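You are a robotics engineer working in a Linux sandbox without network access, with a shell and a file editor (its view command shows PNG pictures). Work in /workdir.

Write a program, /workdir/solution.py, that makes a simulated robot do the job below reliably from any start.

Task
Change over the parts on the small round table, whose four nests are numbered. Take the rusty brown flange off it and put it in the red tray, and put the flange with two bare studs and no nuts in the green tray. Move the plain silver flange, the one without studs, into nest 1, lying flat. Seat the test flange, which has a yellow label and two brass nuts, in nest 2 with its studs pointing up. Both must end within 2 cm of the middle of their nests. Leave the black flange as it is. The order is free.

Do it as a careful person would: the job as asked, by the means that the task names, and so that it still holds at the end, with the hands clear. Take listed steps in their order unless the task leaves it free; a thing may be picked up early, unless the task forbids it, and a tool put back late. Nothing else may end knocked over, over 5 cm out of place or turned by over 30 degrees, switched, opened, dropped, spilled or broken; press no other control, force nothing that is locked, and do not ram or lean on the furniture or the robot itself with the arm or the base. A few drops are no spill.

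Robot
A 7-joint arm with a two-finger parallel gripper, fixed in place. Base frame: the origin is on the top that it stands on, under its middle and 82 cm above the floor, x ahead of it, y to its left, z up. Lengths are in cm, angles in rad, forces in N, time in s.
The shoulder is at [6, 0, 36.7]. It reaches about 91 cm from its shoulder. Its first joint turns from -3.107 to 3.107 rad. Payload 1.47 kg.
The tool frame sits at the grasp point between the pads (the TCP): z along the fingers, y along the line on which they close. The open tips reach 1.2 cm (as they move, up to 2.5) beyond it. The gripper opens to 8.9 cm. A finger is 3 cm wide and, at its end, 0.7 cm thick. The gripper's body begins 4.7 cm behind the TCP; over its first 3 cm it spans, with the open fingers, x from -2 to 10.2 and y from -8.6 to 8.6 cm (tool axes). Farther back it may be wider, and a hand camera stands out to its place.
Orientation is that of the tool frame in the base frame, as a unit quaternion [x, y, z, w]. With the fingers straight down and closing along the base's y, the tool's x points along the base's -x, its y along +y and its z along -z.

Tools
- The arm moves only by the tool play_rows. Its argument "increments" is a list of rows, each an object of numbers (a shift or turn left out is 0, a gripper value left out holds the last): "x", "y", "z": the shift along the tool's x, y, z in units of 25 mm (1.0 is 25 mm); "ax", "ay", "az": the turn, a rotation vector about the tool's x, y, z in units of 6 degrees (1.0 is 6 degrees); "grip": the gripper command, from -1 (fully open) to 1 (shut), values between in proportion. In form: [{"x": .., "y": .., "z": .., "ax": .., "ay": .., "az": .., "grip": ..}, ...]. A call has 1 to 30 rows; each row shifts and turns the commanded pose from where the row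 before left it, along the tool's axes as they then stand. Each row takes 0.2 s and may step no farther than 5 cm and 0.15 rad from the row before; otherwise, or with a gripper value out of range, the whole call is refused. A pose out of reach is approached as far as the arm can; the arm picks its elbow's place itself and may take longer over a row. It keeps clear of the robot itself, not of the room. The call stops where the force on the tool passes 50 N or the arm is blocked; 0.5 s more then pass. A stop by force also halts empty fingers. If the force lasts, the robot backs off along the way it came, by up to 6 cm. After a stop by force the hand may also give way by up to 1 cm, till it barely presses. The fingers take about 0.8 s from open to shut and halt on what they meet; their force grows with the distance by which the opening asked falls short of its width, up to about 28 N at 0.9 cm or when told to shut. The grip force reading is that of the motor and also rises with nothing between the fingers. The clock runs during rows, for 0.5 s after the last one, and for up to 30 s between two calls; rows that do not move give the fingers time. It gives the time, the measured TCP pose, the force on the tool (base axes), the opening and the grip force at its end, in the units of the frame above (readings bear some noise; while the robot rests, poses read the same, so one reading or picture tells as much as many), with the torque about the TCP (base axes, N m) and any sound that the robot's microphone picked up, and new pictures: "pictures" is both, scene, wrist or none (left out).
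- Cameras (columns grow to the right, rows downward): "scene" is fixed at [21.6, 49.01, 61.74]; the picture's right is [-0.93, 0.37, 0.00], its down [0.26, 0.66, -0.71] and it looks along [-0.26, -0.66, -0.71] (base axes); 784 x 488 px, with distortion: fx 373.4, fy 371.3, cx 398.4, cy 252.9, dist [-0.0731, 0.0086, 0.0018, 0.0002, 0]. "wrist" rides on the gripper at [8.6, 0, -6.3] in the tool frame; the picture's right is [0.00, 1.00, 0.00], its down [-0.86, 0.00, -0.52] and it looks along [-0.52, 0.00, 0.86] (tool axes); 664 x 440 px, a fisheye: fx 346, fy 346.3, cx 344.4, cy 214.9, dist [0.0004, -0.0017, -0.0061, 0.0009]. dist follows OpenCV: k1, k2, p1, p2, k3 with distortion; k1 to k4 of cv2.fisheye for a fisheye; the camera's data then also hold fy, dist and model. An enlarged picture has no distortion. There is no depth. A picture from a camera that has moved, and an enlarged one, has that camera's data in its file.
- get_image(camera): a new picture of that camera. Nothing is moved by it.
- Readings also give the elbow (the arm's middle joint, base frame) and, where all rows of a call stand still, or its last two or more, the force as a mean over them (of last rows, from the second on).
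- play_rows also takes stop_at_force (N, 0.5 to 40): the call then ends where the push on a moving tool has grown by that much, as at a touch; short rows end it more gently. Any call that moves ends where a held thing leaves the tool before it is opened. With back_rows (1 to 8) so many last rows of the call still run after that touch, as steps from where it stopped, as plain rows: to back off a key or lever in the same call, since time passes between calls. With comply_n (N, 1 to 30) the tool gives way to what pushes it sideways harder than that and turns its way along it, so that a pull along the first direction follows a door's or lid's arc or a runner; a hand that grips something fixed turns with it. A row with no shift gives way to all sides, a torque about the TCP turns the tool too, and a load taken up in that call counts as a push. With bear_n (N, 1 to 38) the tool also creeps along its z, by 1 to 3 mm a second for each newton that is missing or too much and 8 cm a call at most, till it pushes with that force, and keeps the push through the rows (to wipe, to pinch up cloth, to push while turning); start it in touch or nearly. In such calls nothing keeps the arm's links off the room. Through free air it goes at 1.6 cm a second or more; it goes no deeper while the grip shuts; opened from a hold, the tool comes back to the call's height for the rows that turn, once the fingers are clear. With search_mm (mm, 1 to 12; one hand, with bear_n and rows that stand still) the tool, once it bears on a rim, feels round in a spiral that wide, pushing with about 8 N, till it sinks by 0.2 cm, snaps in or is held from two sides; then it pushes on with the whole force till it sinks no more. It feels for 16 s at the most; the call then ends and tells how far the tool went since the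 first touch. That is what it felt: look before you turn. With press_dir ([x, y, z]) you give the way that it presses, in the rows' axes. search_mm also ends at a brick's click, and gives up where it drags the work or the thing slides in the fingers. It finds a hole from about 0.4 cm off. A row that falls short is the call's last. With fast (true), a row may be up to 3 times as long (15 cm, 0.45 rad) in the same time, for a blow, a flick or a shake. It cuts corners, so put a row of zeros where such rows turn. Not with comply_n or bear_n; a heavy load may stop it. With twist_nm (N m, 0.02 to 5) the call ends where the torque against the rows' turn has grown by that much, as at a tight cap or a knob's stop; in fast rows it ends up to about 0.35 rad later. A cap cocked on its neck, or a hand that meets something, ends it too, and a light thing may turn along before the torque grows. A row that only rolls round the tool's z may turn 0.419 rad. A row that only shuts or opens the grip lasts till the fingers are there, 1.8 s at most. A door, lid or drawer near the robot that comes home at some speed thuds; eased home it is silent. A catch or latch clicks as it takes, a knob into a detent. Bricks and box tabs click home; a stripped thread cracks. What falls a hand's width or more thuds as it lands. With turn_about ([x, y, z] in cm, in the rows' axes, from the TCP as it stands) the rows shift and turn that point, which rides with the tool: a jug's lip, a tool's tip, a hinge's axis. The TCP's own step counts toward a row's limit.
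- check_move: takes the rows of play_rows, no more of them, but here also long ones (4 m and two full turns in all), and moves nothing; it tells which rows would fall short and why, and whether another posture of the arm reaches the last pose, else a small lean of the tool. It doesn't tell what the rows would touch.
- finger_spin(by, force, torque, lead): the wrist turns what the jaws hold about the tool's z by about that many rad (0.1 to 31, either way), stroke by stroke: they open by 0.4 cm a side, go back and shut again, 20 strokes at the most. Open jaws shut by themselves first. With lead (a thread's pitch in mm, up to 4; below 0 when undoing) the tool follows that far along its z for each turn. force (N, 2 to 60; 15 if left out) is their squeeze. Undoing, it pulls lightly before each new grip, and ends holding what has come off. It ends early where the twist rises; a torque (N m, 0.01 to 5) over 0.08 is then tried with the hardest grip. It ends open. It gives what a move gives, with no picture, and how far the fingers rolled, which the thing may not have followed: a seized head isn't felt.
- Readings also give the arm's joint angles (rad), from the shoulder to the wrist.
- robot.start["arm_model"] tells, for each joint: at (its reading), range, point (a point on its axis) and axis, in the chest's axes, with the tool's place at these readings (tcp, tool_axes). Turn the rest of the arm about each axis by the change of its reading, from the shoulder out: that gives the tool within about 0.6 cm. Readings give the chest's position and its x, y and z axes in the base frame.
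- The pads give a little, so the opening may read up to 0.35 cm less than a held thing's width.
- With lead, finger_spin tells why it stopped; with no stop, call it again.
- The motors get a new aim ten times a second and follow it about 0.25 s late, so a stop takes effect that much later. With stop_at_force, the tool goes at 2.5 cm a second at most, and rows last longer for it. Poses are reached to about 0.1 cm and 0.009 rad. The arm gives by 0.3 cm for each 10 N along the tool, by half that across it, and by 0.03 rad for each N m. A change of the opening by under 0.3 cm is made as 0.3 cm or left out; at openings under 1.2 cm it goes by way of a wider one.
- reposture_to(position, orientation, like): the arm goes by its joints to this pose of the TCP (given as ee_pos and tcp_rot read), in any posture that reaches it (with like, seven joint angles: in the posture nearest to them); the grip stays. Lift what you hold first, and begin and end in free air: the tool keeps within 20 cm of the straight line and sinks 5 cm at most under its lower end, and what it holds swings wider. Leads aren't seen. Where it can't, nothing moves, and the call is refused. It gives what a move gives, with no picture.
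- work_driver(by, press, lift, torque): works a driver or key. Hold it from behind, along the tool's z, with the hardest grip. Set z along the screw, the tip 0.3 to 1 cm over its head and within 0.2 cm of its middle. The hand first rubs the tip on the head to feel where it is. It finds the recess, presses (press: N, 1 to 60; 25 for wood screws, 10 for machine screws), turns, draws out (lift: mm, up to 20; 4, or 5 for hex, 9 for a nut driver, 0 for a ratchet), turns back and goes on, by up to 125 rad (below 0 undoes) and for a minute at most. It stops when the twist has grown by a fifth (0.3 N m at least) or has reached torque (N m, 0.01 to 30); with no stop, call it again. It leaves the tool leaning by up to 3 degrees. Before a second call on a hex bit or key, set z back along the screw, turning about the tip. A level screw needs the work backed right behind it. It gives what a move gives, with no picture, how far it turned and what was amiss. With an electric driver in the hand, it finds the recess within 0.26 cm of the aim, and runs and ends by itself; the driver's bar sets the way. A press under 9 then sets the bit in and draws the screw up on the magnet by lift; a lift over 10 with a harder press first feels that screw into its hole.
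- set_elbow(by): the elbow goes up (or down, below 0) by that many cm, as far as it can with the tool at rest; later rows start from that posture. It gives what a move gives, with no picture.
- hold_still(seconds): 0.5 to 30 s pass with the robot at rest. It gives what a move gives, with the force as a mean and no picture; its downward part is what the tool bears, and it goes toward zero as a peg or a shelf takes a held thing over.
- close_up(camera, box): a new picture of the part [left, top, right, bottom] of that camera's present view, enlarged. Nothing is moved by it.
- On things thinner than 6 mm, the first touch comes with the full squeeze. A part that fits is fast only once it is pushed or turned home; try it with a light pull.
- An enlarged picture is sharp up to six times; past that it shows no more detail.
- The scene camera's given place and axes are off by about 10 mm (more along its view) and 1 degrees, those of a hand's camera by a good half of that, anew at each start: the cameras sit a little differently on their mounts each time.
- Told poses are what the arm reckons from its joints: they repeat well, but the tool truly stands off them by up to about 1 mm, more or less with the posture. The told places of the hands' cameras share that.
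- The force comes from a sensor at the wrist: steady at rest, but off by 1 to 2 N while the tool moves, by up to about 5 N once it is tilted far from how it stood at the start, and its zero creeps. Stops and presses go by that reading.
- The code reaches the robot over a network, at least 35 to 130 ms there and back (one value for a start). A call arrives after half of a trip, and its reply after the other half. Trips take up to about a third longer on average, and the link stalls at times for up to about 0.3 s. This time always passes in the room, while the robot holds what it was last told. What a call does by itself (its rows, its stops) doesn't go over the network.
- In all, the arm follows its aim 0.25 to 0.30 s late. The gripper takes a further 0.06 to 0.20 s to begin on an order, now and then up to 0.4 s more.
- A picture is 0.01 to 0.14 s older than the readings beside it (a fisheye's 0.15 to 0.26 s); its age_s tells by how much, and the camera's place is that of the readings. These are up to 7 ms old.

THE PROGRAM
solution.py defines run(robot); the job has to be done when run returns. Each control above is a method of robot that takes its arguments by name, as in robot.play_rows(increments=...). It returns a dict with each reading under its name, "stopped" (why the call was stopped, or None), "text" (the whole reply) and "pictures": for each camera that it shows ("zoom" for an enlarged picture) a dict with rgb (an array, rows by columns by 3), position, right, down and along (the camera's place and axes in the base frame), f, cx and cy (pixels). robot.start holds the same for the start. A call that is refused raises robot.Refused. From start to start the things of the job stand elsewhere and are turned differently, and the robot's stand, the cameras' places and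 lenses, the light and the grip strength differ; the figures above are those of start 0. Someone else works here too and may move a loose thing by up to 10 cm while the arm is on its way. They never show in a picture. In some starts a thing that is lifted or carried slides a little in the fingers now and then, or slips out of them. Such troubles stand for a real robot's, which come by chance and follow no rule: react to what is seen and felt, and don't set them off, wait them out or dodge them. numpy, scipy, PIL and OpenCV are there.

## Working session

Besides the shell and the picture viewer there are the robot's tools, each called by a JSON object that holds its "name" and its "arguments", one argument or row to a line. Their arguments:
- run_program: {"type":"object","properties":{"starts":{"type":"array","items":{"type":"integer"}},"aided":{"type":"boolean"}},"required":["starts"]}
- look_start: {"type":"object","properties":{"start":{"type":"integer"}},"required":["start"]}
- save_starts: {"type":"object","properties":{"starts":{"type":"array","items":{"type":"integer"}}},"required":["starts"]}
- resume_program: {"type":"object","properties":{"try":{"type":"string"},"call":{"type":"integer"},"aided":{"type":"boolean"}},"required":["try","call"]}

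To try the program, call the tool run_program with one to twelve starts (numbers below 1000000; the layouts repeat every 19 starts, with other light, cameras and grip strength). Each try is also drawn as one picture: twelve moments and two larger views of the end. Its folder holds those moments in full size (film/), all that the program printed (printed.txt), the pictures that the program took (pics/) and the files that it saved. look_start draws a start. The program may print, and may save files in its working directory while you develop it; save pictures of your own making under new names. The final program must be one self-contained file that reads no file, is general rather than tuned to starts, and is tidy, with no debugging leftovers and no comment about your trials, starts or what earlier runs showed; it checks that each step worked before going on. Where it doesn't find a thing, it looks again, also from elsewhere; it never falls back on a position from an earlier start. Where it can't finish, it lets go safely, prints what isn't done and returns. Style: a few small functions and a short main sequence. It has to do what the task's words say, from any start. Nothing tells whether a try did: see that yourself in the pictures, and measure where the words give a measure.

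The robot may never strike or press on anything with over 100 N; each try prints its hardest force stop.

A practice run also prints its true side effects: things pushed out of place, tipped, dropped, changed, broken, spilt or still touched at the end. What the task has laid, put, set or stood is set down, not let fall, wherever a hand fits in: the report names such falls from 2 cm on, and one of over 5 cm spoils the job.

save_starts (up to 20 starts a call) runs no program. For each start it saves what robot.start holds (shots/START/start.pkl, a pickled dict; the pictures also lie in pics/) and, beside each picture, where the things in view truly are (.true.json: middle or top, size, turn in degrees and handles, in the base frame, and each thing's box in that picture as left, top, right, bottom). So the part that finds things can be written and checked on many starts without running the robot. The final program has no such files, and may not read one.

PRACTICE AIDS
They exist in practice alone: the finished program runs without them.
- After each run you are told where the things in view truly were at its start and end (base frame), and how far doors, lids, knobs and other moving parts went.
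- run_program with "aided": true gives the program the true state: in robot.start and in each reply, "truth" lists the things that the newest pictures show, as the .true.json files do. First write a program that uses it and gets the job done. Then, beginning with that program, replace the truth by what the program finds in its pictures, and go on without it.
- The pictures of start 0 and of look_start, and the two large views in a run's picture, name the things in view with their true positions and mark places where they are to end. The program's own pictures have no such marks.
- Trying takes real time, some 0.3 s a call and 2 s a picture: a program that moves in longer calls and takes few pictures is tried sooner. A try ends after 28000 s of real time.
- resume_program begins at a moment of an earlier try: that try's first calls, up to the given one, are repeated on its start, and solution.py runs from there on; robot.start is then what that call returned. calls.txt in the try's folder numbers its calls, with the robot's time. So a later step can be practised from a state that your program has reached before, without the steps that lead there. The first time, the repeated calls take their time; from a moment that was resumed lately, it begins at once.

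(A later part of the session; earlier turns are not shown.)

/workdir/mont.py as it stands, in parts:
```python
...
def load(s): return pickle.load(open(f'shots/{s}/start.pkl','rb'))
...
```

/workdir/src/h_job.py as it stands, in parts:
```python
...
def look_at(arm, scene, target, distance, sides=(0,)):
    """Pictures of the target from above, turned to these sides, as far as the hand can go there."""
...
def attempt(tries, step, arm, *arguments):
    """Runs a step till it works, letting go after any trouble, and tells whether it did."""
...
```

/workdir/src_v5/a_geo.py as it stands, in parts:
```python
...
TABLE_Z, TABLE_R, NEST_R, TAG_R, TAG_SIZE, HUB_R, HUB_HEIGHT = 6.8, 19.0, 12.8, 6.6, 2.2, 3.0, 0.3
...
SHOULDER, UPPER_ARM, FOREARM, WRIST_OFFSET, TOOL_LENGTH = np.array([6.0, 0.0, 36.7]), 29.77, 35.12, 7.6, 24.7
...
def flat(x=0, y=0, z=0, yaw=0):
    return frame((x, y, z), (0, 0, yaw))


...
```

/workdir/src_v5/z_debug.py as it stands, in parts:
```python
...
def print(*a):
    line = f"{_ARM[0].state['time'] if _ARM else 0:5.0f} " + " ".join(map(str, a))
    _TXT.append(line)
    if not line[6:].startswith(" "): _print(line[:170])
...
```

```bash
cd /workdir; cat src/z_debug.py; cat src/zz_opts.py; cat build.sh; cat lg.sh; cat audit.py; cat src/f_plan.py
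```

```text
# ---- development logging (not part of the final program)
import pickle, sys, io, builtins, traceback
_LOG, _TXT, _ARM = [], [], []
_print = builtins.print
def print(*a):
    line = f"{_ARM[0].state['time'] if _ARM else 0:5.0f} " + " ".join(map(str, a))
    _TXT.append(line)
    if not line[6:].startswith(" "): _print(line[:170])
def _wrap(name, show=None):
    f = globals()[name]
    def g(*a, **k):
        _TXT.append(f"{_ARM[0].state['time'] if _ARM else 0:5.0f} > {name} {[x for x in a if isinstance(x, str)]}")
        r = f(*a, **k)
        if show: print("   ", name, show(r, a))
        return r
    globals()[name] = g
def _p(p): return np.round([*p[:3, 3], np.degrees(heading(p)), np.degrees(np.arccos(np.clip(abs(p[2, 2]), 0, 1)))], 2).tolist()
_wrap("find", lambda r, a: _p(a[1].things[a[2]])); _wrap("pick"); _wrap("lift"); _wrap("place"); _wrap("let_go")
_wrap("is_done", lambda r, a: r)
_wrap("check_hold", lambda r, a: (_p(a[0].hold), a[0].state["opening"], a[0].state["force"]))
_wrap("find_table", lambda r, a: (_p(a[1].table), a[0].mount[:3, 3].round(2), {k: _p(v) for k, v in a[1].things.items()}))
_init, _play, _feel = Arm.__init__, Arm.play, Arm.feel
def _i(self, robot): _init(self, robot); _ARM.append(self)
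def _look(self, table=None):
    r = self.robot.get_image(camera="wrist"); fr = sys._getframe(1); names = []
    while fr and len(names) < 6: names.append(fr.f_code.co_name); fr = fr.f_back
    pic = dict(r["pictures"]["wrist"]); v = View(dict(pic), self.mount, table)
    pic["rgb"] = cv2.imencode(".png", pic["rgb"])[1]
    tag = "<".join(n for n in names if n not in ("g", "<genexpr>", "attempt", "look_at", "run", "_run"))
    _LOG.append(dict(tag=tag, pic=pic, truth=r.get("truth"), pose=self.pose, mount=self.mount, hold=self.hold, time=self.state["time"]))
    _TXT.append(f"{self.state['time']:5.0f}   pic {len(_LOG) - 1} {tag} {_p(self.pose)} elbow {self.state['elbow']} J {np.round(self.state['joint angles'], 1).tolist()}")
    return v
def _pl(self, poses, **o):
    try: _play(self, poses, **o)
    finally:
        s = self.state
        if (s["stopped"] and "as much as was asked" not in s["stopped"]) or "reach" in s["text"]:
            print("!", s["stopped"], [l for l in s["text"].split("\n") if "reach" in l], s["ee_pos"], s["force"], s["joint angles"])
def _f(self, goal, *a, **k):
    r = _feel(self, goal, *a, **k)
    if r > 0.12: print("    felt short", round(r, 2), self.state["ee_pos"], self.state["force"])
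    return r
Arm.__init__, Arm.look, Arm.play, Arm.feel = _i, _look, _pl, _f
def _watch(name):
    f = getattr(Arm, name)
    def g(self, *a):
        before = self.state; f(self, *a); s = self.state
        if s is not before and s["stopped"] and "as much as was asked" not in s["stopped"]:
            print("!!", name, a, s["stopped"][:70], before["ee_pos"], before["opening"], s["ee_pos"], s["opening"], s["force"])
    setattr(Arm, name, g)
_watch("grip"); _watch("unwind")

# dev experiments, switched by /workdir/src/zz_opts.py
_OPT = dict(drop=0, kinds=None, seed=0)
_rng = np.random.default_rng(0)
_travel0, _pinches0 = travel, pinches
def travel(arm, scene, goal, without=None):
    if arm.hold is not None and without and _OPT["drop"] and _DROPS.get(without, 0) < _OPT["drop"] and without in _OPT.get("who", JOBS) and apart(arm.pose, goal) > 12:
        _DROPS[without] = _DROPS.get(without, 0) + 1
        r = route(arm.pose, goal, scene.obstacles(without=without), hand(arm.width, arm.hold))
        rng = np.random.default_rng(int(abs(arm.pose[:3, 3]).sum() * 1e4) + _OPT["seed"])
        R = np.array(r); c = (R @ arm.hold)[:, :3, 3]
        pts = scene.obstacles(without=without)
        rough = np.array([np.ptp([scene.floor_at(p + d) for d in ([0,0,0],[4,0,0],[-4,0,0],[0,4,0],[0,-4,0])]) > 1 or
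                          ((norm(pts[:, :2] - p[:2], axis=1) < 4) & (pts[:, 2] > scene.floor_at(p) + 1.5)).any() for p in c])
        k = rng.choice(np.flatnonzero(rough)) if rough.any() else rng.integers(len(r))
        arm.follow(r[:k + 1] + [flat(*rng.uniform(-1.5, 1.5, 2)) @ r[k]])
        arm.grip(arm.width + SLACK); arm.hold = None
        print("test drop of", without, "at", arm.pose[:3, 3].round(1))
        raise Trouble("test drop")
    _travel0(arm, scene, goal, without)
_DROPS = {}
def pinches(name):
    for pinch, cost in _pinches0(name):
        w = norm(pinch[0] - pinch[1]); kind = "width" if w > 7 else "face" if w < .7 else "stud" if w < .9 else "end" if w > 4 else "wall"
        yield pinch, cost - 5 * (kind == (_OPT["kinds"] or {}).get(name))
_run = run
def run(robot):
    try: _run(robot)
    except Exception: print(traceback.format_exc()[-600:]); _print(traceback.format_exc()[-900:])
    finally:
        pickle.dump(_LOG, open("log.pkl", "wb")); open("log.txt", "w").write("\n".join(_TXT))
#!/bin/bash
cd /workdir
if [ "$1" = final ]; then cat src/[a-y]_*.py | grep -v '# DEV$' > solution.py; else cat src/*.py > solution.py; fi
python -m py_compile solution.py && wc -l solution.py
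#!/bin/bash
# condensed log
grep -v "pic \| > \(find\|check_hold\|is_done\|lift\|let_go\|place\|pick\)" /workdir/runs/$1/log.txt | sed 's/np.float64//g; s/array//g; s/  */ /g' | cut -c1-${2:-130}
import sys,re,ast,numpy as np
for run in sys.argv[1:]:
    last,why,name,out={}, {}, None, []
    lines=open(f'/workdir/runs/{run}/log.txt').read().split('\n'); inplace=False; felt=None; cur=None
    for l in lines:
        t=l[:5].strip()
        m=re.search(r"> (\w+) \['(.*?)'\]",l)
        if m:
            if inplace and m[1] in('is_done',):
                if felt is None or not 3.9<felt<5.6: out.append(f"t{t} {cur} set down, felt {felt}")
                inplace=False
            if m[1]=='find': name=m[2]
            if m[1]=='pick': cur=m[2]
            if m[1]=='place': why[m[2]]='place'; inplace=True; felt=None
        m=re.search(r"felt short ([\d.]+)",l)
        if m and inplace and (felt is None or float(m[1])>0.2): felt=float(m[1])
        if 'Trouble' in l:
            inplace=False
            if 'slipped' in l: why[cur]='slip'
            elif 'no longer' in l: why[cur]='moved'
            else: out.append(l.strip()[:90])
        if 'Traceback' in l: out.append('CRASH')
        m=re.search(r"\s find (\[.*\])",l)
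        if m:
            p=np.array(ast.literal_eval(m[1])[:3])
            if name in last:
                d=np.linalg.norm(p-last[name]); w=why.get(name)
                if d>1 and w is None or w=='moved' and not 1<d<10.8: out.append(f"t{t} {name} jumped {d:.1f} ({w})")
            last[name]=p; why.pop(name,None)
        m=re.search(r"seat \[(.*)\]",l)
        if m:
            s=[float(x) for x in m[1].split()]
            if np.hypot(*s[:2])<8 and (np.hypot(*s[:2])>.45 or s[4]>2.3 or s[2]>.2): out.append(f"t{t} seat {s}")
    print(run,'; '.join(out))


# ---------------------------------------------------------------- planning

def reachable(poses):
    back = SHOULDER - poses[..., :3, 3] + TOOL_LENGTH * poses[..., :3, 2]
    axial = (back * poses[..., :3, 2]).sum(-1)
    span = np.hypot(axial, np.sqrt((back ** 2).sum(-1) - axial ** 2) - WRIST_OFFSET)
    return (span < UPPER_ARM + FOREARM - 0.6) & (span > 14) & (abs(wrap(heading(poses) - bearing(poses))) < 2.4)


def clearance(poses, points, boxes):
    """For each pose, about how far the boxes stay from the points; a gap below counts threefold."""
    places = poses[:, :2, 3]
    points = points[((points[:, :2] > places.min(0) - 22) & (points[:, :2] < places.max(0) + 22)).all(1)]
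    x, y, z = np.moveaxis(apply(inv(poses).astype("f4"), points.astype("f4")), -1, 0)
    return np.min([np.maximum.reduce([x0 - x, x - x1, y0 - y, y - y1, 3 * (z - z1)]).min(-1, initial=9)
                   for x0, x1, y0, y1, z1 in boxes.astype("f4")], 0)


def lowest(poses, boxes):
    return apply(poses, np.vstack([boxes[:, [x, y, 4]] for x in (0, 1) for y in (2, 3)]))[..., 2].min(-1)


def strain(poses):
    """A cost for each tool pose: low with the hand pointing down and the wrist straight, infinite out of reach."""
    cost = 3 * slant(poses) + 0.1 * wrap(heading(poses) - bearing(poses)) ** 2
    return np.where(reachable(poses) & (poses[:, 2, 2] < -0.55), cost, np.inf)


def crowding(pose, points, boxes):
    """A cost for how near the boxes come to the points, infinite where they go well into them."""
    gap = clearance(pose[None], points, boxes)[0]
    return 10 * max(0.6 - gap, 0) ** 2 + 15 * (gap < 0.05) if gap > -0.8 else np.inf


def cheapest(costs, extra, limit=np.inf):
    """The index and the total of the least sum of a cost and extra(index, what it may add), which is slow."""
    best = None
    for i in np.argsort(costs):
        if costs[i] >= limit:
            break
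        total = costs[i] + extra(i, limit - costs[i])
        if total < limit:
            best, limit = i, total - 0.05
    return best, np.inf if best is None else limit


def viewpoint(scene, target, distance, side):
    """A tool pose that has the target in the middle of the hand camera's picture, or None."""
    back = flat(yaw=side) @ DOWN @ frame(distance * np.array([0.42, 0, -0.91]) - CAMERA)
    poses = np.array([flat(*target, bearing(frame(target))) @ frame(rotvec=(0, -tilt, 0)) @ back
                      for tilt in np.radians([0, -10, -20, *range(5, 80, 5)])])
    free = reachable(poses) & (clearance(poses, scene.obstacles(), hand()) > 2) & (radius(poses) > 17)
    return poses[free.argmax()] if free.any() else None


def pinches(name):
    """Pairs of points on the flange that the pads can close on, each with a cost."""
    for turn in np.radians([0, -9, 9, -18, 18, -26, 26]):
        yield apply(flat(z=THICK / 2, yaw=turn), [[0, -BODY_R, 0], [0, BODY_R, 0]]), 0.5 * abs(turn)
    for turn in yaws(360, 22.5):
        x, y, _ = apply(inv(turn), OUTLINE[:, 0]).T
        rim, bore = x[abs(y) < PAD].max(), np.sqrt(BORE_R ** 2 - PAD ** 2)
        yield apply(turn, [[bore, 0, THICK / 2], [rim, 0, THICK / 2]]), max(3, 2.5 * (rim - bore) - 3)
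        yield apply(turn, [[rim - 0.5, 0, 0], [rim - 0.5, 0, THICK]]), 3
    for stud, turn in itertools.product(STUDS[:2 * (name in STUDDED)], yaws(180, 30)):
        yield apply(turn, [[0, -STUD_R, STUD_TOP], [0, STUD_R, STUD_TOP]]) + stud, 4


def grasps(flange, pinch, floor):
    """Tool poses that close on the pinch, reaching as far past it as the floor allows, with a cost for each."""
    ends = apply(flange, pinch)
    y, width = unit(ends[1] - ends[0]), norm(ends[1] - ends[0])
    x = unit(np.cross(UP, y) + [1e-6, 0, 0])
    middle = frame(ends.mean(0))
    middle[:3, :3] = np.transpose([x, y, np.cross(x, y)])
    poses = middle @ APPROACHES @ flat(z=-tip(width))
    poses, aside = np.vstack([poses, poses]), np.tile(norm(APPROACHES[:, :3, 3], axis=1), 2)
    room = lowest(poses, hand(width)) - floor - np.repeat([-0.1, BLOCK_HEIGHT + 0.02], len(APPROACHES))
    depth = np.minimum(room / np.maximum(-poses[:, 2, 2], 0.1), 1.3)
    poses[:, :3, 3] += depth[:, None] * poses[:, :3, 2]
    cost = strain(poses) + 0.3 * aside ** 2 + 10 * np.maximum(0.65 - depth, 0) ** 2 + 0.3 * (1.3 - depth)
    if BORE_R / 2 < width < 2 * BODY_R - 0.1:
        cost += 12 * slant(inv(flange) @ poses)
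    return [(pose, width, c) for pose, c in zip(poses[depth > -0.1], cost[depth > -0.1]) if c < np.inf]


def open_places(scene, name, base, box, floor, step):
    """Poses on the floor of a box that leave room round the flange, with a cost for the narrow ones."""
    places = apply(base, slab(*box[:4], 0, step)) * [1, 1, 0] + floor * UP
    room = KDTree(scene.obstacles(floor + 0.1, name)[:, :2]).query(places[:, :2])[0]
    return [(frame(place) @ turn, 0.1 * max(10 - gap, 0) ** 2)
            for place, gap in zip(places, room) if gap > 6.6 for turn in TURNS]


def room_on_table(scene, name, pose):
    return KDTree(scene.obstacles(TABLE_Z + BLOCK_HEIGHT + 0.05, name)).query(apply(pose, PLATE))[0].min()


def goal_spots(scene, name):
    """Level poses at the flange's goal, with the cost of each and of each cm that it would fall there."""
    goal = JOBS[name]
    if goal in TRAYS:
        box = (0, 0, TRAYS[goal][0] - 14, TRAYS[goal][1] - 14)
        return [(pose, cost, 1) for pose, cost in open_places(scene, name, scene.things[goal], box, TRAY_FLOOR, 2)]
    seat = scene.table @ nest(NESTS[goal])
    if room_on_table(scene, name, seat) < 0.45:
        return []
    return [(seat @ flat(z=z, yaw=yaw), 2 * z, 8) for z in (0, 0.55) for yaw in (0, np.pi)]


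def spots(scene, name):
    """The spots at the goal and at the stops where a flange is taken afresh: the table's hub, which allows a deeper
    hold before the high carry to a tray, and the open bench."""
    options, here, hub = goal_spots(scene, name), scene.things[name], raised(scene.table, HUB_HEIGHT)
    if not options:
        raise DeadEnd(f"there is no room in {JOBS[name]}")
    if JOBS[name] in TRAYS and 1 < apart(here, hub) < TABLE_R:
        options += [(pose, -4, 1) for pose in hub @ TURNS if room_on_table(scene, name, pose) > 1]
    options += [(pose, 8 + 2 * cost + 0.06 * apart(pose, here) + 0.3 * max(abs(radius(pose) - 50) - 24, 0), 1)
                for pose, cost in open_places(scene, name, scene.table, BENCH, 0, 4) if scene.floor_at(pose[:3, 3]) == 0]
    return [np.array(column) for column in zip(*options)]


def placing(scene, name, width, hold, options, limit=np.inf):
    """The best pose in which to let go of the flange, and its cost. It leans where the hand can't lay it flat."""
    (places, costs, care), boxes, axis = options, hand(width), unit(np.cross(UP, inv(hold)[:3, 2]))
    poses, totals, points = [], [], scene.obstacles(without=name)
    for lean in (0, 0.35, 0.7, 1.05, 2.4)[:1 + 4 * (abs(hold[2, 2]) < 0.99 or hold[2, 2] > 0)]:
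        turn = frame(rotvec=lean * axis)
        rest = raised(turn, -min(apply(turn, BULK)[:, 2].min(), lowest(turn @ inv(hold), boxes)))
        poses.append(places @ rest)
        totals.append(costs + care * (rest[2, 3] + 2 * (width < 1.5)) + lean ** 3 + strain(poses[-1] @ inv(hold)))
    poses = np.vstack(poses)

    def crowded(i, _):
        return crowding(poses[i] @ inv(hold), points[points[:, 2] > places[i % len(places), 2, 3] + 0.1], boxes)

    best, cost = cheapest(np.concatenate(totals), crowded, limit)
    return None if best is None else poses[best], cost


def picking(scene, name):
    """The tool pose and width of the grasp that best suits both the flange's place and its goal."""
    flange, options = scene.things[name], spots(scene, name)
    floor = scene.floor_at(flange[:3, 3])
    points, own = scene.obstacles(floor + 0.1, name), apply(flange, body(name))
    poses, widths, costs = map(np.array, zip(*[(pose, width, cost + more) for pinch, more in pinches(name)
                                               for pose, width, cost in grasps(flange, pinch, floor)], (flange, 1, np.inf)))
    for failed in scene.failed_grasps:
        costs += 4 * (abs(poses - failed)[:, :3] < [0.2, 0.2, 0.2, 0.8]).all((1, 2))

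    def rest(i, limit):
        boxes = hand(widths[i])
        cost = crowding(poses[i], points, boxes) if clearance(poses[i][None], own, boxes)[0] > -0.15 else np.inf
        if cost >= limit:
            return np.inf
        return cost + placing(scene, name, widths[i], inv(poses[i]) @ flange, options, limit - cost)[1]

    best = cheapest(costs, rest)[0]
    print("   grasp cost", None if best is None else (round(widths[best], 1), round(costs[best], 1), np.round([*poses[best][:3, 3], np.degrees(wrap(heading(poses[best]) - bearing(poses[best]))), *np.degrees(np.arcsin(poses[best][2, :2]))], 1)))  # DEV
    if best is None:
        raise DeadEnd(f"the hand can't get at the {name}")
    return poses[best], widths[best]


def way_out(tool, points, boxes):
    """The tool pose just above this one from which hand and flange can go straight up, clear of overhangs."""
    shifts = np.array([flat(*shift) for shift in slab(0, 0, 16, 16, 0.8, 1)])
    gap = np.min([clearance(raised(shifts @ tool, height), points, boxes) for height in (0, 3, 6)], 0)
    cost = norm(shifts[:, :2, 3], axis=1) + 8 * np.maximum(0.8 - gap, 0) + 99 * ~reachable(shifts @ tool)
    return shifts[cost.argmin()] @ tool


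def line(start, goal, step):
    turn = Rotation.from_matrix(start[:3, :3].T @ goal[:3, :3]).as_rotvec()
    count = int(max(apart(start, goal) / step, norm(turn) / 0.13)) + 1
    return [frame((goal - start)[:3, 3] * part) @ start @ frame(rotvec=turn * part)
            for part in np.linspace(0, 1, count + 1)[1:]]


def arc(start, goal):
    """A way round the robot."""
    def polar(pose):
        local = inv(flat(*SHOULDER, bearing(pose))) @ pose @ DOWN
        return np.r_[bearing(pose), local[:3, 3], Rotation.from_matrix(local[:3, :3]).as_rotvec()]

    a, b = polar(start), polar(goal)
    swing = abs(b[0] - a[0])
    count = int(max((swing * max(a[1], b[1]) + norm((b - a)[1:4])) / 4.2, (swing + norm((b - a)[4:])) / 0.128)) + 1
    return [flat(*SHOULDER, q[0]) @ frame(q[1:4], q[4:]) @ DOWN for q in np.linspace(a, b, count + 1)[1:]]


def route(start, goal, points, boxes):
    """A short straight way if that is free, else one up, across and down, everywhere as low as is safe."""
    def safe_lift(pose):
        poses = LIFTS @ pose
        cost = np.maximum(1.5 - clearance(raised(poses, -2), points, boxes), 0) + 5 * ~reachable(poses)
        return LIFTS[np.argmin(cost + 0.01 * LIFTS[:, 2, 3]), 2, 3]

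    direct = line(start, goal, 2)
    if len(direct) < 10 and clearance(raised(np.array(direct), -0.6), points, boxes).min() > 0.5:
        return direct
    ends = [raised(pose, max(CRUISE - lowest(pose, boxes), 0)) for pose in (start, goal)]
    across = [ends[0], *arc(*ends)]
    way = [start, *map(raised, across, maximum_filter1d([safe_lift(pose) for pose in across], 3)), goal]
    return [pose for leg in itertools.pairwise(way) for pose in line(*leg, 4.6)]
```

```bash
cd /workdir; python3 - <<'E'
import glob,re,os
for f in sorted(glob.glob('runs/0[12]*_start*/log.txt')):
    L=open(f).read().split('\n')
    cur=None
    for i,l in enumerate(L):
        m=re.search(r"> pick \['(.*?)'\]",l)
        if m: cur=m[1]
        if 'slipped out' in l and cur in('rusty flange','bare-studded flange'):
            pos=[x for x in L[max(0,i-3):i] if x[6:].startswith('!')]
            pos=re.search(r"\[\] (\[.*?\])",pos[-1])[1] if pos and re.search(r"\[\] (\[.*?\])",pos[-1]) else '?'
            # next finds
            name=None;out={}
            for x in L[i:i+60]:
                m=re.search(r"> find \['(.*?)'\]",x)
                if m:name=m[1]
                m=re.search(r"\s find (\[.*\])",x)
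                if m and name not in out: out[name]=eval(m[1])
                if '> pick' in x: break
            tray=[v for k,v in out.items() if 'tray' in k]
            fl=out.get(cur)
            if tray and fl and ((tray[0][0]-fl[0])**2+(tray[0][1]-fl[1])**2)**.5<13:
                print(f.split('/')[1],l[:5],cur[:5],pos,fl)
E
```

```text
010_start13    61 rusty [32.45, 21.51, 13.39] [36.48, 21.52, 0.45, 31.63, 0.24]
010_start13    97 rusty [33.79, 23.99, 13.25] [32.74, 19.91, 0.42, 156.25, 0.32]
010_start16    67 rusty [36.66, -4.05, 13.44] [37.51, -3.4, 0.37, 154.01, 0.85]
012_start17   239 bare- [25.01, 37.7, 6.72] [26.38, 38.43, 0.36, 92.61, 0.33]
019_start206    75 rusty [36.18, 1.64, 3.54] [35.68, 1.44, 0.34, 57.42, 0.76]
020_start208   150 rusty [0.27, -35.09, 5.38] [-0.8, -35.22, 0.41, 90.84, 0.22]
```

```bash
cd /workdir; ./lg.sh 010_start13 170 | sed -n 1,45p; echo; ./lg.sh 010_start16 170 | sed -n 1,30p; echo;  ./lg.sh 020_start208 170 | sed -n 1,45p
```

```text
 22 find_table ([76.98, 18.47, 6.8, 134.87, 0.0], ([ 0.01, -0.42, -0.43]), {'red tray': [37.68, 16.28, 0.0, 172.8, 0.0], 'green tray': [65.58, 51.85, 0.0, 101.02, 0.0], '
 35 find [32.59, 24.19, 0.0, 57.46, 0.0]
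 44 find [67.94, 27.52, 6.88, 44.54, 0.98]
 44 grasp cost 0.6 ((7.1), (0.7), ([67.9, 27.5, 8.8, 20.6, -0. , 0.6]))
 58 check_hold ([-0.04, -0.04, 1.88, -0.09, 0.16], 7.12, [0.0, -0.1, -1.9])
 61 ! stopped in row 14: the held thing left the tool; the commanded pose is now the measured one [] [32.45, 21.51, 13.39] [-0.2, -0.1, -0.1] [0.07, -0.002, 0.614, 2.716,
 61 Trouble: the flange slipped out
 71 find [32.68, 23.86, 0.0, 57.67, 0.0]
 80 find [36.48, 21.52, 0.45, 31.63, 0.24]
 80 grasp cost 3.5 ((1.8), (3.6), ([34.3, 23.1, 3. , 15. , -0. , 0.1]))
 95 check_hold ([-0.1, 2.48, 2.64, 22.41, 1.46], 2.17, [-0.2, -0.1, -2.2])
 97 ! stopped in row 4: the held thing left the tool; the commanded pose is now the measured one [] [33.79, 23.99, 13.25] [-0.3, -0.2, -0.2] [0.773, 0.072, -0.059, 2.63, 
 97 Trouble: the flange slipped out
 108 find [32.81, 23.78, 0.0, 57.59, 0.0]
 116 find [32.74, 19.91, 0.42, 156.25, 0.32]
 116 grasp cost 1.0 ((7.1), (1.1), ([ 32.7, 19.9, 2.3, 119.6, 0. , -0.2]))
 131 check_hold ([-0.07, 0.15, 1.86, 0.22, 0.55], 7.09, [-0.2, -0.2, -1.9])
 136 check_hold ([-0.16, -0.04, 1.8, 0.33, 0.44], 7.09, [-0.1, -0.1, -1.9])
 142 check_hold ([-0.19, -0.05, 1.86, 0.28, 0.41], 7.09, [-0.2, -0.1, -1.6])
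 146 felt short 0.99 [30.84, 20.54, 2.32] [-0.3, -0.2, -1.7]
 158 find [30.71, 20.58, 0.4, 30.26, 0.53]
 162 find [32.8, 23.77, 0.0, 57.62, 0.0]
 162 is_done True
 165 find [65.57, 51.32, 0.0, 100.77, 0.0]
 175 find [67.59, 13.71, 6.93, 65.06, 1.1]
 175 grasp cost 2.6 ((7.1), (1.2), ([67.7, 14. , 9. , 52.4, 8. , 0.7]))
 188 check_hold ([-0.69, -0.04, 2.16, -0.11, 8.38], 7.12, [0.0, -0.1, -2.3])
 192 check_hold ([-0.79, -0.05, 2.15, -0.23, 8.75], 7.12, [-0.2, -0.1, -2.4])
 196 check_hold ([-0.81, -0.05, 2.18, -0.34, 8.66], 7.12, [-0.1, -0.2, -2.1])
 200 felt short 0.92 [64.62, 45.12, 2.66] [-0.5, -0.3, -1.3]
 213 find [64.34, 45.06, 0.43, 29.51, 0.35]
 217 find [65.58, 51.31, 0.0, 100.77, 0.0]
 217 is_done True
 229 find [82.18, 28.37, 6.78, 134.74, 0.44]
 229 grasp cost 9.7 ((7.1), (3.9), ([ 81.9, 28.5, 9.2, -39.6, 46. , 0.2]))
 238 felt short 0.13 [80.92, 28.72, 10.2] [0.0, 0.0, 0.1]
 244 check_hold ([-1.69, 0.05, 1.78, -146.0, 46.41], 7.12, [-0.1, 0.0, -1.7])
 249 check_hold ([-1.56, -0.02, 1.89, -145.69, 46.35], 7.12, [0.2, 0.0, -1.8])
 251 check_hold ([-1.53, 0.01, 1.86, -145.33, 46.97], 7.12, [0.1, -0.3, -2.0])
 255 felt short 1.04 [67.83, 27.05, 9.29] [0.2, 0.1, 0.4]
 269 find [67.95, 27.54, 6.85, 45.05, 0.68]
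 269 seat [-0.05 -0.05 0.05 -0.18 0.68]
 269 is_done True
 351 ! None ['out of reach, approached as far as the arm can: row 4 (row 4: joint 1, 2 at its end (1 is at the shoulder); short by 0.6 cm and 0.035 rad)'] [6.04, -39.76, 
 351 Trouble: the arm fell short

 22 find_table ([67.66, -41.5, 6.8, 89.74, 0.0], ([0.12, 0.24, 0.4 ]), {'red tray': [32.47, -1.77, -0.0, 107.14, 0.0], 'green tray': [92.79, -18.77, 0.0, 175.45, 0.0], 't
 36 find [36.03, -2.89, 0.0, 92.32, 0.0]
 46 find [66.68, -30.21, 7.11, 25.55, 3.21]
 46 grasp cost 1.4 ((7.1), (1.1), ([ 67.2, -30.1, 9. , 25.8, -0. , 3. ]))
 60 check_hold ([-0.68, 0.03, 2.0, -26.2, 2.33], 7.16, [0.1, 0.0, -1.7])
 65 check_hold ([-0.77, -0.02, 2.36, -22.34, 2.4], 7.08, [0.3, -0.2, -1.6])
 67 ! stopped in row 4: the held thing left the tool; the commanded pose is now the measured one [] [36.66, -4.05, 13.44] [0.2, 0.1, 0.0] [-0.525, -0.11, 0.429, 2.834, 0.
 67 Trouble: the flange slipped out
 78 find [35.93, -2.84, 0.0, 92.35, 0.0]
 86 find [37.51, -3.4, 0.37, 154.01, 0.85]
 86 grasp cost 1.0 ((7.1), (1.0), ([ 37.1, -3.1, 2.4, -38.4, 0. , -0.8]))
 102 check_hold ([0.37, 0.01, 2.04, 161.69, 0.33], 7.16, [-0.2, -0.1, -1.7])
 105 check_hold ([0.37, -0.03, 2.08, 161.64, 0.68], 7.16, [0.0, 0.0, -1.8])
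 110 check_hold ([0.36, -0.01, 2.08, 161.68, 0.29], 7.16, [-0.1, -0.1, -1.7])
 115 felt short 1.1 [35.89, -6.58, 2.54] [0.0, -0.1, -1.6]
 127 find [36.25, -6.88, 0.39, 150.35, 0.56]
 131 find [35.94, -2.83, 0.0, 92.28, 0.0]
 131 is_done True
 135 find [92.53, -18.69, 0.0, 175.29, 0.0]
 145 find [54.91, -41.16, 6.89, 90.35, 0.77]
 145 grasp cost 7.2 ((7.1), (3.7), ([ 54.8, -40.8, 9.3, -40.9, 38. , -0.1]))
 166 check_hold ([-1.41, -0.06, 2.18, -168.52, 37.94], 7.2, [-0.5, 0.1, -2.8])
 171 check_hold ([-1.36, -0.01, 2.22, -168.08, 39.76], 7.2, [-0.1, -0.4, -2.7])
 175 check_hold ([-1.3, 0.02, 2.21, -167.64, 41.25], 7.2, [-0.1, -0.2, -2.8])
 179 felt short 1.06 [86.15, -17.96, 3.0] [0.5, -0.3, -1.8]
 192 find [86.59, -18.18, 0.44, 149.6, 0.51]
 196 find [92.59, -18.7, 0.0, 175.21, 0.0]
 196 is_done True
 209 find [78.09, -37.69, 6.83, 88.64, 1.97]
 209 grasp cost 6.3 ((7.1), (3.6), ([ 78.1, -37.6, 9.4, -36.7, 38. , 1.4]))

 19 find_table ([41.63, 2.42, 6.8, 179.92, 0.0], ([ 0.33, 0.62, -0.28]), {'green tray': [21.79, 36.9, -0.0, 88.45, 0.0], 'test flange': [-0.11, 38.41, 0.22, 91.37, 0.93],
 48 find [-0.58, -38.85, 0.0, 77.33, 0.0]
 62 find [32.2, 6.34, 6.84, 105.17, 0.33]
 62 grasp cost ((7.1), (1.1), ([ 32.2, 6.3, 8.6, -88.4, 0. , -0.3]))
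 79 check_hold ([-0.02, -0.05, 1.82, 179.98, 0.24], 7.07, [0.3, 0.0, -1.9])
 86 check_hold ([-0.13, 0.12, 1.8, 179.95, 0.07], 7.07, [0.5, -0.1, -1.8])
 87 check_hold ([-0.16, 0.13, 1.81, 179.98, 0.2], 7.07, [0.3, -0.3, -2.3])
 91 felt short 1.0 [41.63, 2.58, 9.0] [0.3, 0.0, -1.9]
 106 find [41.73, 2.44, 7.13, 60.06, 0.59]
 114 find [-0.6, -38.96, 0.0, 77.37, 0.0]
 114 is_done False
 116 find [-0.61, -38.97, 0.0, 77.38, 0.0]
 128 find [41.73, 2.42, 7.1, 60.05, 0.8]
 128 grasp cost ((7.1), (0.3), ([41.7, 2.4, 8.6, 56.2, 0. , -0.6]))
 140 felt short 0.13 [41.7, 2.39, 9.39] [0.7, -0.1, -2.2]
 141 check_hold ([-0.05, 0.17, 1.52, -0.2, 0.75], 7.07, [0.8, 0.0, -2.1])
 147 check_hold ([0.08, -0.1, 1.5, 0.03, 0.7], 7.07, [0.8, 0.2, -2.1])
 150 ! stopped in row 4: the held thing left the tool; the commanded pose is now the measured one [] [0.27, -35.09, 5.38] [0.8, -0.4, 0.5] [-1.077, 0.419, -0.508, 2.574, 
 150 Trouble: the flange slipped out
 162 find [-0.66, -38.95, 0.0, 77.45, 0.0]
 171 find [-0.8, -35.22, 0.41, 90.84, 0.22]
 171 grasp cost ((7.1), (0.9), ([ -0.8, -35.2, 2.2, 11.8, 0. , 0.2]))
 183 felt short 0.19 [-0.74, -35.24, 2.92] [0.9, 0.1, -1.9]
 184 check_hold ([-0.08, -0.11, 1.83, 179.67, 0.78], 7.07, [0.6, 0.1, -2.2])
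 186 check_hold ([-0.08, -0.11, 1.85, 179.79, 0.64], 7.07, [0.8, 0.1, -2.0])
 188 check_hold ([-0.08, -0.09, 1.82, 179.71, 0.79], 7.07, [1.1, 0.2, -1.6])
 192 felt short 1.08 [0.15, -35.16, 2.32] [1.3, 0.1, -1.7]
 205 find [0.24, -35.08, 0.4, 89.68, 0.37]
 209 find [-0.71, -39.02, 0.0, 77.65, 0.0]
 209 is_done True
 219 find [22.0, 36.65, 0.0, 88.45, 0.0]
 230 find [45.87, -7.37, 6.84, 115.78, 0.62]
 230 grasp cost ((7.1), (1.0), ([ 45.9, -7.4, 8.6, -53.7, 0. , -0.5]))
 246 check_hold ([-0.09, -0.05, 1.82, -179.44, 0.04], 7.12, [0.8, -0.3, -2.5])
 250 check_hold ([-0.14, 0.13, 1.86, 179.83, 0.66], 7.12, [0.8, -0.2, -2.4])
 252 check_hold ([-0.19, 0.1, 1.9, 179.94, 0.7], 7.12, [0.9, 0.0, -2.5])
 256 felt short 1.05 [41.7, 2.47, 9.05] [0.9, 0.2, -2.4]
 268 find [41.7, 2.41, 7.1, -0.45, 0.03]
 274 find [21.99, 36.66, 0.0, 88.43, 0.0]
 274 is_done False
 276 find [22.01, 36.65, 0.0, 88.45, 0.0]
 287 find [41.69, 2.38, 7.08, 0.03, 0.53]
 287 grasp cost ((7.1), (0.2), ([41.7, 2.4, 8.6, -3.8, 0. , -0.2]))
 300 felt short 0.14 [41.71, 2.37, 9.38] [0.8, 0.1, -2.4]
 301 check_hold ([-0.13, 0.08, 1.57, 0.07, 1.14], 7.07, [0.5, 0.0, -2.5])
```

```bash
cd /workdir; ls runs/029_start330 runs/030_start330; cat runs/030_start330/calls.txt | sed -n 20,50p; cat runs/029_start330/calls.txt | sed -n 20,30p
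```

```text
runs/029_start330:
calls.txt
film
film.png
printed.txt
solution.py

runs/030_start330:
calls.txt
film
film.png
printed.txt
solution.py
20 62.9 s get_image
21 65.4 s play_rows
22 66.6 s play_rows
23 68.2 s play_rows
24 69.6 s play_rows
25 69.7 s get_image
26 74.0 s play_rows
27 75.2 s play_rows
28 78.4 s play_rows
29 80.8 s play_rows
30 83.1 s reposture_to
31 86.2 s play_rows
32 86.3 s get_image
33 90.1 s play_rows
34 90.2 s get_image
35 95.5 s play_rows
36 95.5 s get_image
37 103.0 s play_rows
38 104.0 s play_rows
39 107.4 s play_rows
40 107.5 s get_image
41 110.0 s play_rows
42 111.2 s play_rows
43 112.8 s play_rows
44 114.6 s play_rows
45 116.2 s hold_still
20 62.9 s get_image
21 65.4 s play_rows
22 66.6 s play_rows
23 68.2 s play_rows
24 69.6 s play_rows
25 69.7 s get_image
26 76.7 s play_rows
27 78.3 s hold_still
```

View /workdir/runs/030_start330/film.png

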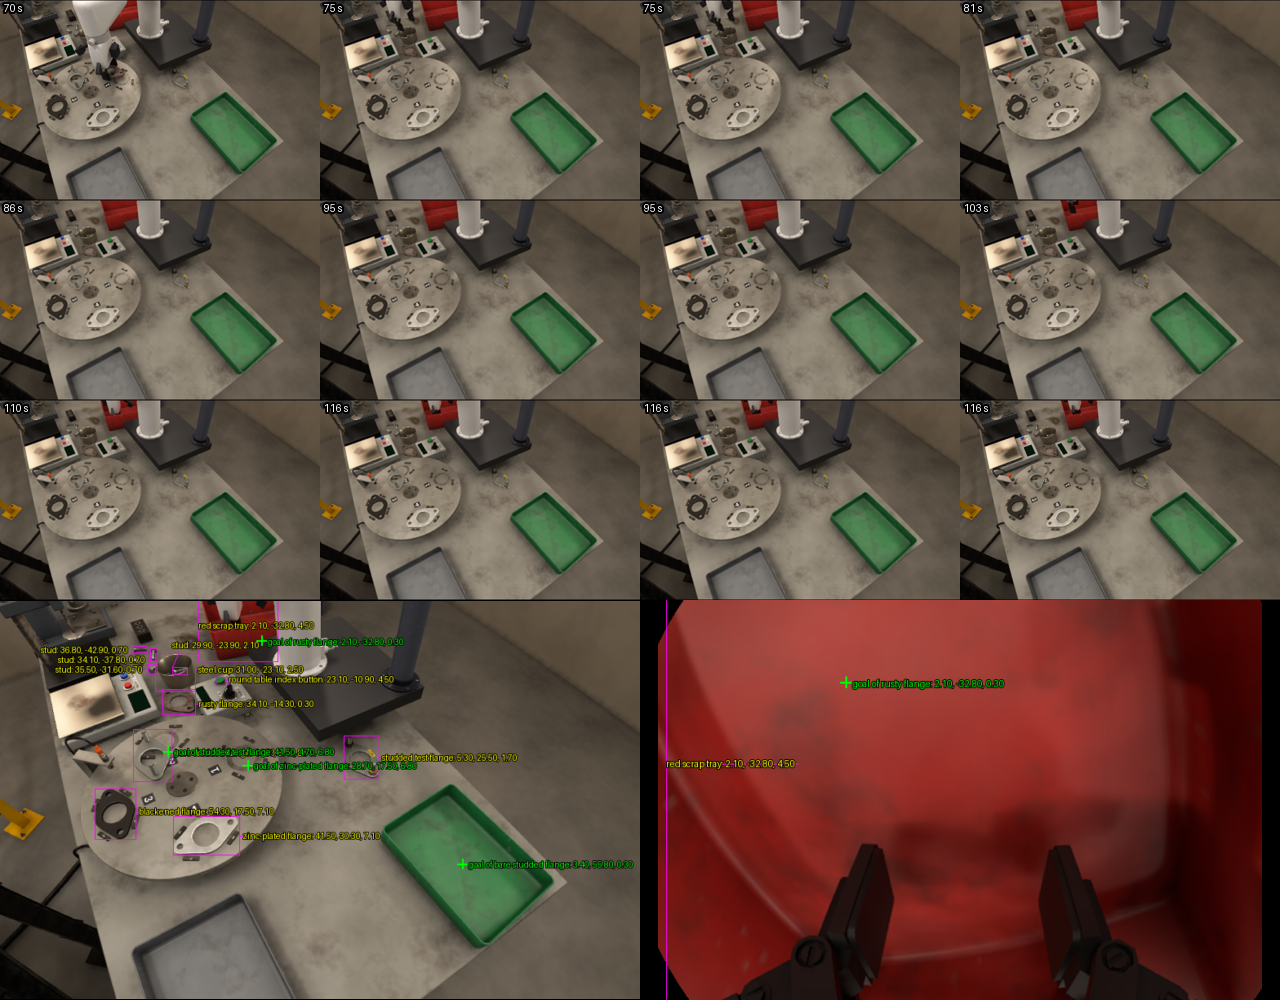

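```bash
cd /workdir; cat > src/zz_opts.py <<'E'
def change_over(arm, scene):
    scene.things["rusty flange"] = flat(10, -32, 0.4)
    scene.fallen.add("rusty flange"); scene.handled.add("rusty flange")
    attempt(12, transfer, arm, scene, "rusty flange")
    return []
def glimpses(arm, scene):
    for turn in (0.4, 0.8, -0.8, 1.6, -1.6):
        yield from look_at(arm, scene, (flat(*SHOULDER[:2], TABLE_Z, turn) @ flat(48))[:3, 3], 58)
E
./build.sh; sed -n 1,75p src/a_geo.py
```

```text
1162 solution.py
"""Changes over the flanges on the round table.

The table, trays and flanges are found by laying edge models on the hand camera's pictures. Each flange is then
looked at, picked, set down by feel and looked at again; one that slips or was moved is searched for and taken anew.
Lengths are in cm, angles in rad, poses are 4x4 matrices in the base frame.
"""
import contextlib
import itertools

import cv2
import numpy as np
from numpy.linalg import inv, norm
from scipy.ndimage import maximum_filter1d
from scipy.optimize import least_squares
from scipy.spatial import KDTree
from scipy.spatial.transform import Rotation

JOBS = {"rusty flange": "red tray", "bare-studded flange": "green tray", "plain flange": "nest 1", "test flange": "nest 2"}
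NESTS = {"nest 1": 1, "nest 2": 2}
TRAYS = {"red tray": (30.0, 22.0, 9.0), "green tray": (26.0, 19.0, 4.0)}
STUDDED = ("bare-studded flange", "test flange")

# The parts. A flange's origin is the middle of its underside, with x along it; the table's x points to nest 1.
TABLE_Z, TABLE_R, NEST_R, TAG_R, TAG_SIZE, HUB_R, HUB_HEIGHT = 6.8, 19.0, 12.8, 6.6, 2.2, 3.0, 0.3
BLOCK_AT, BLOCK_SIZE, BLOCK_HEIGHT, TRAY_FLOOR = (3.77, 2.84), (2.8, 0.7), 0.4, 0.4
THICK, BODY_R, BORE_R, END_R, STUD_X, STUD_R, STUD_TOP, NUT_R, NUT_TOP = 0.6, 3.55, 2.28, 1.3, 4.6, 0.4, 3.4, 0.9, 1.4
FLANK = np.arcsin((BODY_R - END_R) / STUD_X)
# The station round the table, to keep clear of. Boxes are x, y, length, width and top, in the table's frame with tops
# counted from the bench; the sensor's are turned to midway between nests 2 and 3 and counted from the table's top.
BENCH, GREY_TRAY, CUP, CUP_R = (15, 0, 64, 92, 0), (-8.5, -36.5, 19, 26, 4), (10.5, 40.5, 5), 4.5
CONTROL_BOX = [(16.7, 25, 11.6, 12.2, 4.1), (18.4, 22.3, 3.8, 3.8, 6), (18.4, 28.4, 2.6, 2.6, 5.2)]
SCALE = [(-9.2, 37.5, 22.5, 19, 3.7), (-12.7, 37.5, 15, 18.5, 4.9), (-2, 42, 2.4, 7, 4.7)]
SENSOR_BOXES = [(18.4, 0, 8.6, 2.4, 2.9), (15.3, 0, 1.4, 1.4, 6.9), (19.6, 0, 7.2, 0.8, 8.4)]
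PRESSES = (-12, 85, 26, 68, 40)
LOOKOUTS = np.array([(x, y, -TABLE_Z) for x in (2, 36) for y in (-34, 0, 34)])
EQUIPMENT = [*CONTROL_BOX, *SCALE, PRESSES]

# The robot. A finger widens in steps: half its width, its thickness and how far behind the tip that begins.
SHOULDER, UPPER_ARM, FOREARM, WRIST_OFFSET, TOOL_LENGTH = np.array([6.0, 0.0, 36.7]), 29.77, 35.12, 7.6, 24.7
BASE_PLATE, POLE, CAMERA = (0, 4.25, 27, 33.5, 10), (-10.2, 16.9, 70), np.array([8.6, 0, -6.3])
PAD, SLACK, SQUEEZE, CRUISE = 1.5, 1.1, 1.3, TABLE_Z + STUD_TOP
FINGER = [(PAD, 0.75, 0), (PAD, 1.3, 0.8), (2, 2.7, 4), (2.6, 4.4, 5.7)]
PALM = [[-2.6, 2.6, -5.5, 5.5, -4.7], [0, 10.8, -1.9, 1.9, -5], [-4, 4, -6.5, 6.5, -7.7], [-6.7, 0, -1.9, 1.9, -7.6],
        [-5, 5, -6.5, 6.5, -13]]


class Trouble(Exception):
    """A step did not work out."""


class DeadEnd(Trouble):
    """A step that is not worth trying again at once."""


# ---------------------------------------------------------------- geometry

def frame(position=(0, 0, 0), rotvec=(0, 0, 0)):
    pose = np.eye(4)
    pose[:3, :3], pose[:3, 3] = Rotation.from_rotvec(rotvec).as_matrix(), position
    return pose


def flat(x=0, y=0, z=0, yaw=0):
    return frame((x, y, z), (0, 0, yaw))


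def yaws(span, step):
    return np.array([flat(yaw=yaw) for yaw in np.radians(np.arange(0, span, step))])


def apply(pose, points):
    return np.asarray(points) @ np.swapaxes(pose[..., :3, :3], -1, -2) + pose[..., None, :3, 3]


def wrap(angle):
```

{"name": "resume_program", "arguments": {
  "try": "028_start330",
  "call": 26
}}

```text
start 330: the program ran to its end; ended at 318 s after 78 calls; force stops 0; side effects: none; picture: runs/033_start330/film.png
truly, at the start (base frame, cm): rusty flange middle [31.3, 13.2, 7.1], turned -41.0 degrees; zinc-plated flange middle [41.5, 30.3, 7.1], turned 180.0 degrees; round table nest one top [28.7, 17.5, 6.8], turned -90.0 degrees; bare studded flange middle [44.5, 8.4, 8.7], turned -97.0 degrees; green tray top [3.4, 55.8, 0.3], turned -86.0 degrees; studded test flange middle [5.3, 25.5, 1.7], turned -90.0 degrees; round table nest two top [41.5, 4.7, 6.8], turned 0.0 degrees; blackened flange middle [54.3, 17.5, 7.1], turned 90.0 degrees; small round table middle [41.5, 17.5, 6.2], turned to 0.0 degrees (shut 0.0, open 360.0); grey tray middle [50.0, 54.0, 2.0], turned -90.0 degrees
truly, at the end (base frame, cm): rusty flange middle [0.5, -31.6, 0.7], turned 30.0 degrees; red scrap tray top [2.5, -32.1, 0.3], turned -12.0 degrees; zinc-plated flange middle [41.5, 30.3, 7.1], turned 180.0 degrees; round table nest one top [28.7, 17.5, 6.8], turned -90.0 degrees; bare studded flange middle [44.5, 8.4, 8.7], turned -97.0 degrees; green tray top [3.4, 55.8, 0.3], turned -86.0 degrees; studded test flange middle [5.3, 25.5, 1.7], turned -90.0 degrees; round table nest two top [41.5, 4.7, 6.8], turned 0.0 degrees; blackened flange middle [54.3, 17.5, 7.1], turned 90.0 degrees; red scrap tray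 middle [2.5, -32.1, 4.5], turned -12.0 degrees
truly, parts that move: small round table turns from 0 (shut) to 360 (open) degrees: 0 at the start, 0 to 0 on the way, 0 at the end; round table power switch turns from 0 (shut) to 90 (open) degrees: 0 at the start, 0 to 0 on the way, 0 at the end; scale power button slides from 0 (shut) to 4 (open) mm: -0 at the start, -0 to -0 on the way, -0 at the end; scale tare button slides from 0 (shut) to 4 (open) mm: -0 at the start, -0 to -0 on the way, -0 at the end; scale pan slides from 0 (shut) to 8 (open) mm: -0 at the start, -0 to -0 on the way, -0 at the end; gauge plunger slides from 0 (shut) to 70 (open) mm: 0 at the start, 0 to 0 on the way, 0 at the end; round table index button slides from 0 (shut) to 4 (open) mm: -0 at the start, -0 to -0 on the way, -0 at the end
  243 ! stopped in row 4: the held thing left the tool; the commanded pose is now the measured one [] [35.26, -14.08, 2.77] [0.3, 0.3, 2.5] [-0.63, 0.419, 0.044, 2.679, -
  243 Trouble: the flange slipped out
  318 All four flanges are in place.
```

```bash
cd /workdir; ./lg.sh 033_start330 170
```

```text
 97 find_table ([41.53, 17.5, 6.8, 179.63, 0.0], ([0.3 , 0.29, 0.12]), {'red tray': [-3.17, -24.86, 0.0, 48.31, 0.0], 'test flange': [5.49, 25.82, 0.11, 90.02, 1.36], 'gr
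 115 find [2.42, -32.19, 0.0, 167.9, 0.0]
 152 fallen 0.45 [ -0.8 -41.8 5.1 89.7]
 232 find [34.05, -14.64, 0.07, 32.91, 1.36]
 232 grasp cost ((7.1), (1.8), ([ 35.3, -14.1, 1.9, 49.6, -0. , 1.1]))
 242 closed [0.2, 0.0, 0.9] 7.24 [35.25, -14.04, 1.89]
 243 ! stopped in row 4: the held thing left the tool; the commanded pose is now the measured one [] [35.26, -14.08, 2.77] [0.3, 0.3, 2.5] [-0.63, 0.419, 0.044, 2.679, -0
 243 Trouble: the flange slipped out
 257 find [2.67, -31.91, 0.0, 167.66, 0.0]
 268 find [34.1, -14.85, 0.06, 31.94, 1.82]
 268 grasp cost ((7.1), (2.1), ([ 35.3, -14.3, 1.9, 48.9, -0. , 1.6]))
 278 closed [-0.1, 1.6, 2.0] 7.24 [35.29, -14.19, 1.94]
 281 check_hold ([-1.39, 0.04, 1.85, -8.71, 1.71], 7.24, [0.2, -0.2, -1.9])
 285 check_hold ([-1.69, -0.05, 1.9, -5.44, 1.46], 7.15, [0.3, -0.1, -2.0])
 294 check_hold ([-1.89, 0.03, 1.92, -5.17, 1.75], 7.15, [0.5, -0.2, -1.9])
 299 felt short 5.07 [-0.86, -32.33, 2.41] [0.2, -0.3, -2.0]
 310 find [0.7, -31.53, 0.44, 30.14, 0.87]
 314 find [2.65, -31.88, 0.0, 167.71, 0.0]
 314 is_done True
 318 All four flanges are in place.
```

```bash
cd /workdir; python3 - <<'E'
import json,numpy as np
for n in "027 033 053 076 082 099 105 107 110".split():
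    j=json.load(open(f'runs/028_start330/pics/{n}_wrist.json'))
    r,d,a=map(np.array,(j['right'],j['down'],j['along']))
    x=-0.86*d-0.52*a; z=-0.52*d+0.86*a
    tcp=np.array(j['position'])-8.6*x+6.3*z
    print(n,tcp.round(1),'heading',np.degrees(np.arctan2(x[1],x[0])).round(0))
E
sed -n 56,92p runs/028_start330/calls.txt | tr '\n' ';'; grep -n "def hand" -A14 src/*.py; grep -n "^LIFTS\|^TURNS\|^APPROACHES" -A2 src/*.py
```

```text
027 [31.5 13.2  9.8] heading -42.0
033 [31.5 13.2  9.8] heading -42.0
053 [ 11.3 -32.1   3.4] heading 149.0
076 [ 10.5 -32.2   3.4] heading 142.0
082 [  9.4 -32.1   3.4] heading 142.0
099 [  6.8 -32.8   3.4] heading -135.0
105 [  6.7 -31.7   3.4] heading -135.0
107 [  6.6 -32.8   3.9] heading -60.0
110 [  6.4 -32.7   3.3] heading -60.0
56 146.2 s play_rows;57 149.8 s play_rows;58 149.8 s get_image;59 152.3 s play_rows;60 153.5 s play_rows;61 155.1 s play_rows;62 156.7 s play_rows;63 156.8 s get_image;64 161.4 s play_rows;65 162.6 s play_rows;66 165.8 s play_rows;67 168.4 s play_rows;68 169.6 s reposture_to;69 171.8 s play_rows;70 171.8 s get_image;71 175.7 s play_rows;72 175.7 s get_image;73 181.0 s play_rows;74 181.0 s get_image;75 186.4 s play_rows;76 189.9 s play_rows;77 190.0 s get_image;78 192.4 s play_rows;79 193.6 s play_rows;80 195.2 s play_rows;81 196.9 s play_rows;82 197.0 s get_image;83 201.4 s play_rows;84 201.4 s get_image;85 203.0 s play_rows;86 203.1 s get_image;87 204.5 s play_rows;88 207.3 s play_rows;89 208.3 s play_rows;90 211.5 s play_rows;91 215.9 s play_rows;92 216.0 s get_image;src/a_geo.py:189:def hand(width=2 * BODY_R, hold=None):
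src/a_geo.py-190-    """The hand round something of this width and the flange in it, as boxes in the tool frame: x range, y range, z reach."""
src/a_geo.py-191-    fingers = [[-half, half, *sorted([side * width / 2, side * ((width + SLACK) / 2 + thickness)]), tip(width) - back]
src/a_geo.py-192-               for side in (-1, 1) for half, thickness, back in FINGER]
src/a_geo.py-193-    load = [] if hold is None else [[x - 0.5, x + 0.5, y - 0.5, y + 0.5, z] for x, y, z in apply(hold, BULK)]
src/a_geo.py-194-    return np.array(fingers + PALM + load)
src/a_geo.py-195-
src/a_geo.py-196-
src/a_geo.py-197-# ---------------------------------------------------------------- the edges that a part shows to an eye
src/a_geo.py-198-
src/a_geo.py-199-def facing(walls, eye):
src/a_geo.py-200-    return np.cross(walls[:, 1] - walls[:, 0], eye - walls[:, 0])[:, 2] < 0
src/a_geo.py-201-
src/a_geo.py-202-
src/a_geo.py-203-def silhouette(walls, height, eye):
src/a_geo.py:154:TURNS, LIFTS = yaws(360, 30), np.array([flat(z=z) for z in np.arange(0, 6, 0.2) ** 2])
src/a_geo.py:155:APPROACHES = np.array([flip @ frame(rotvec=(0, tilt, 0)) @ flat(aside) for flip in yaws(360, 180)
src/a_geo.py-156-                       for tilt in np.radians([0, 8, -8, 16, -16, 23, -23, 30, -30, 38, -38, 46, -46, 52, -52])
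src/a_geo.py-157-                       for aside in (0, 0.5, -0.5, 1, -1, 1.35, -1.35)])
```

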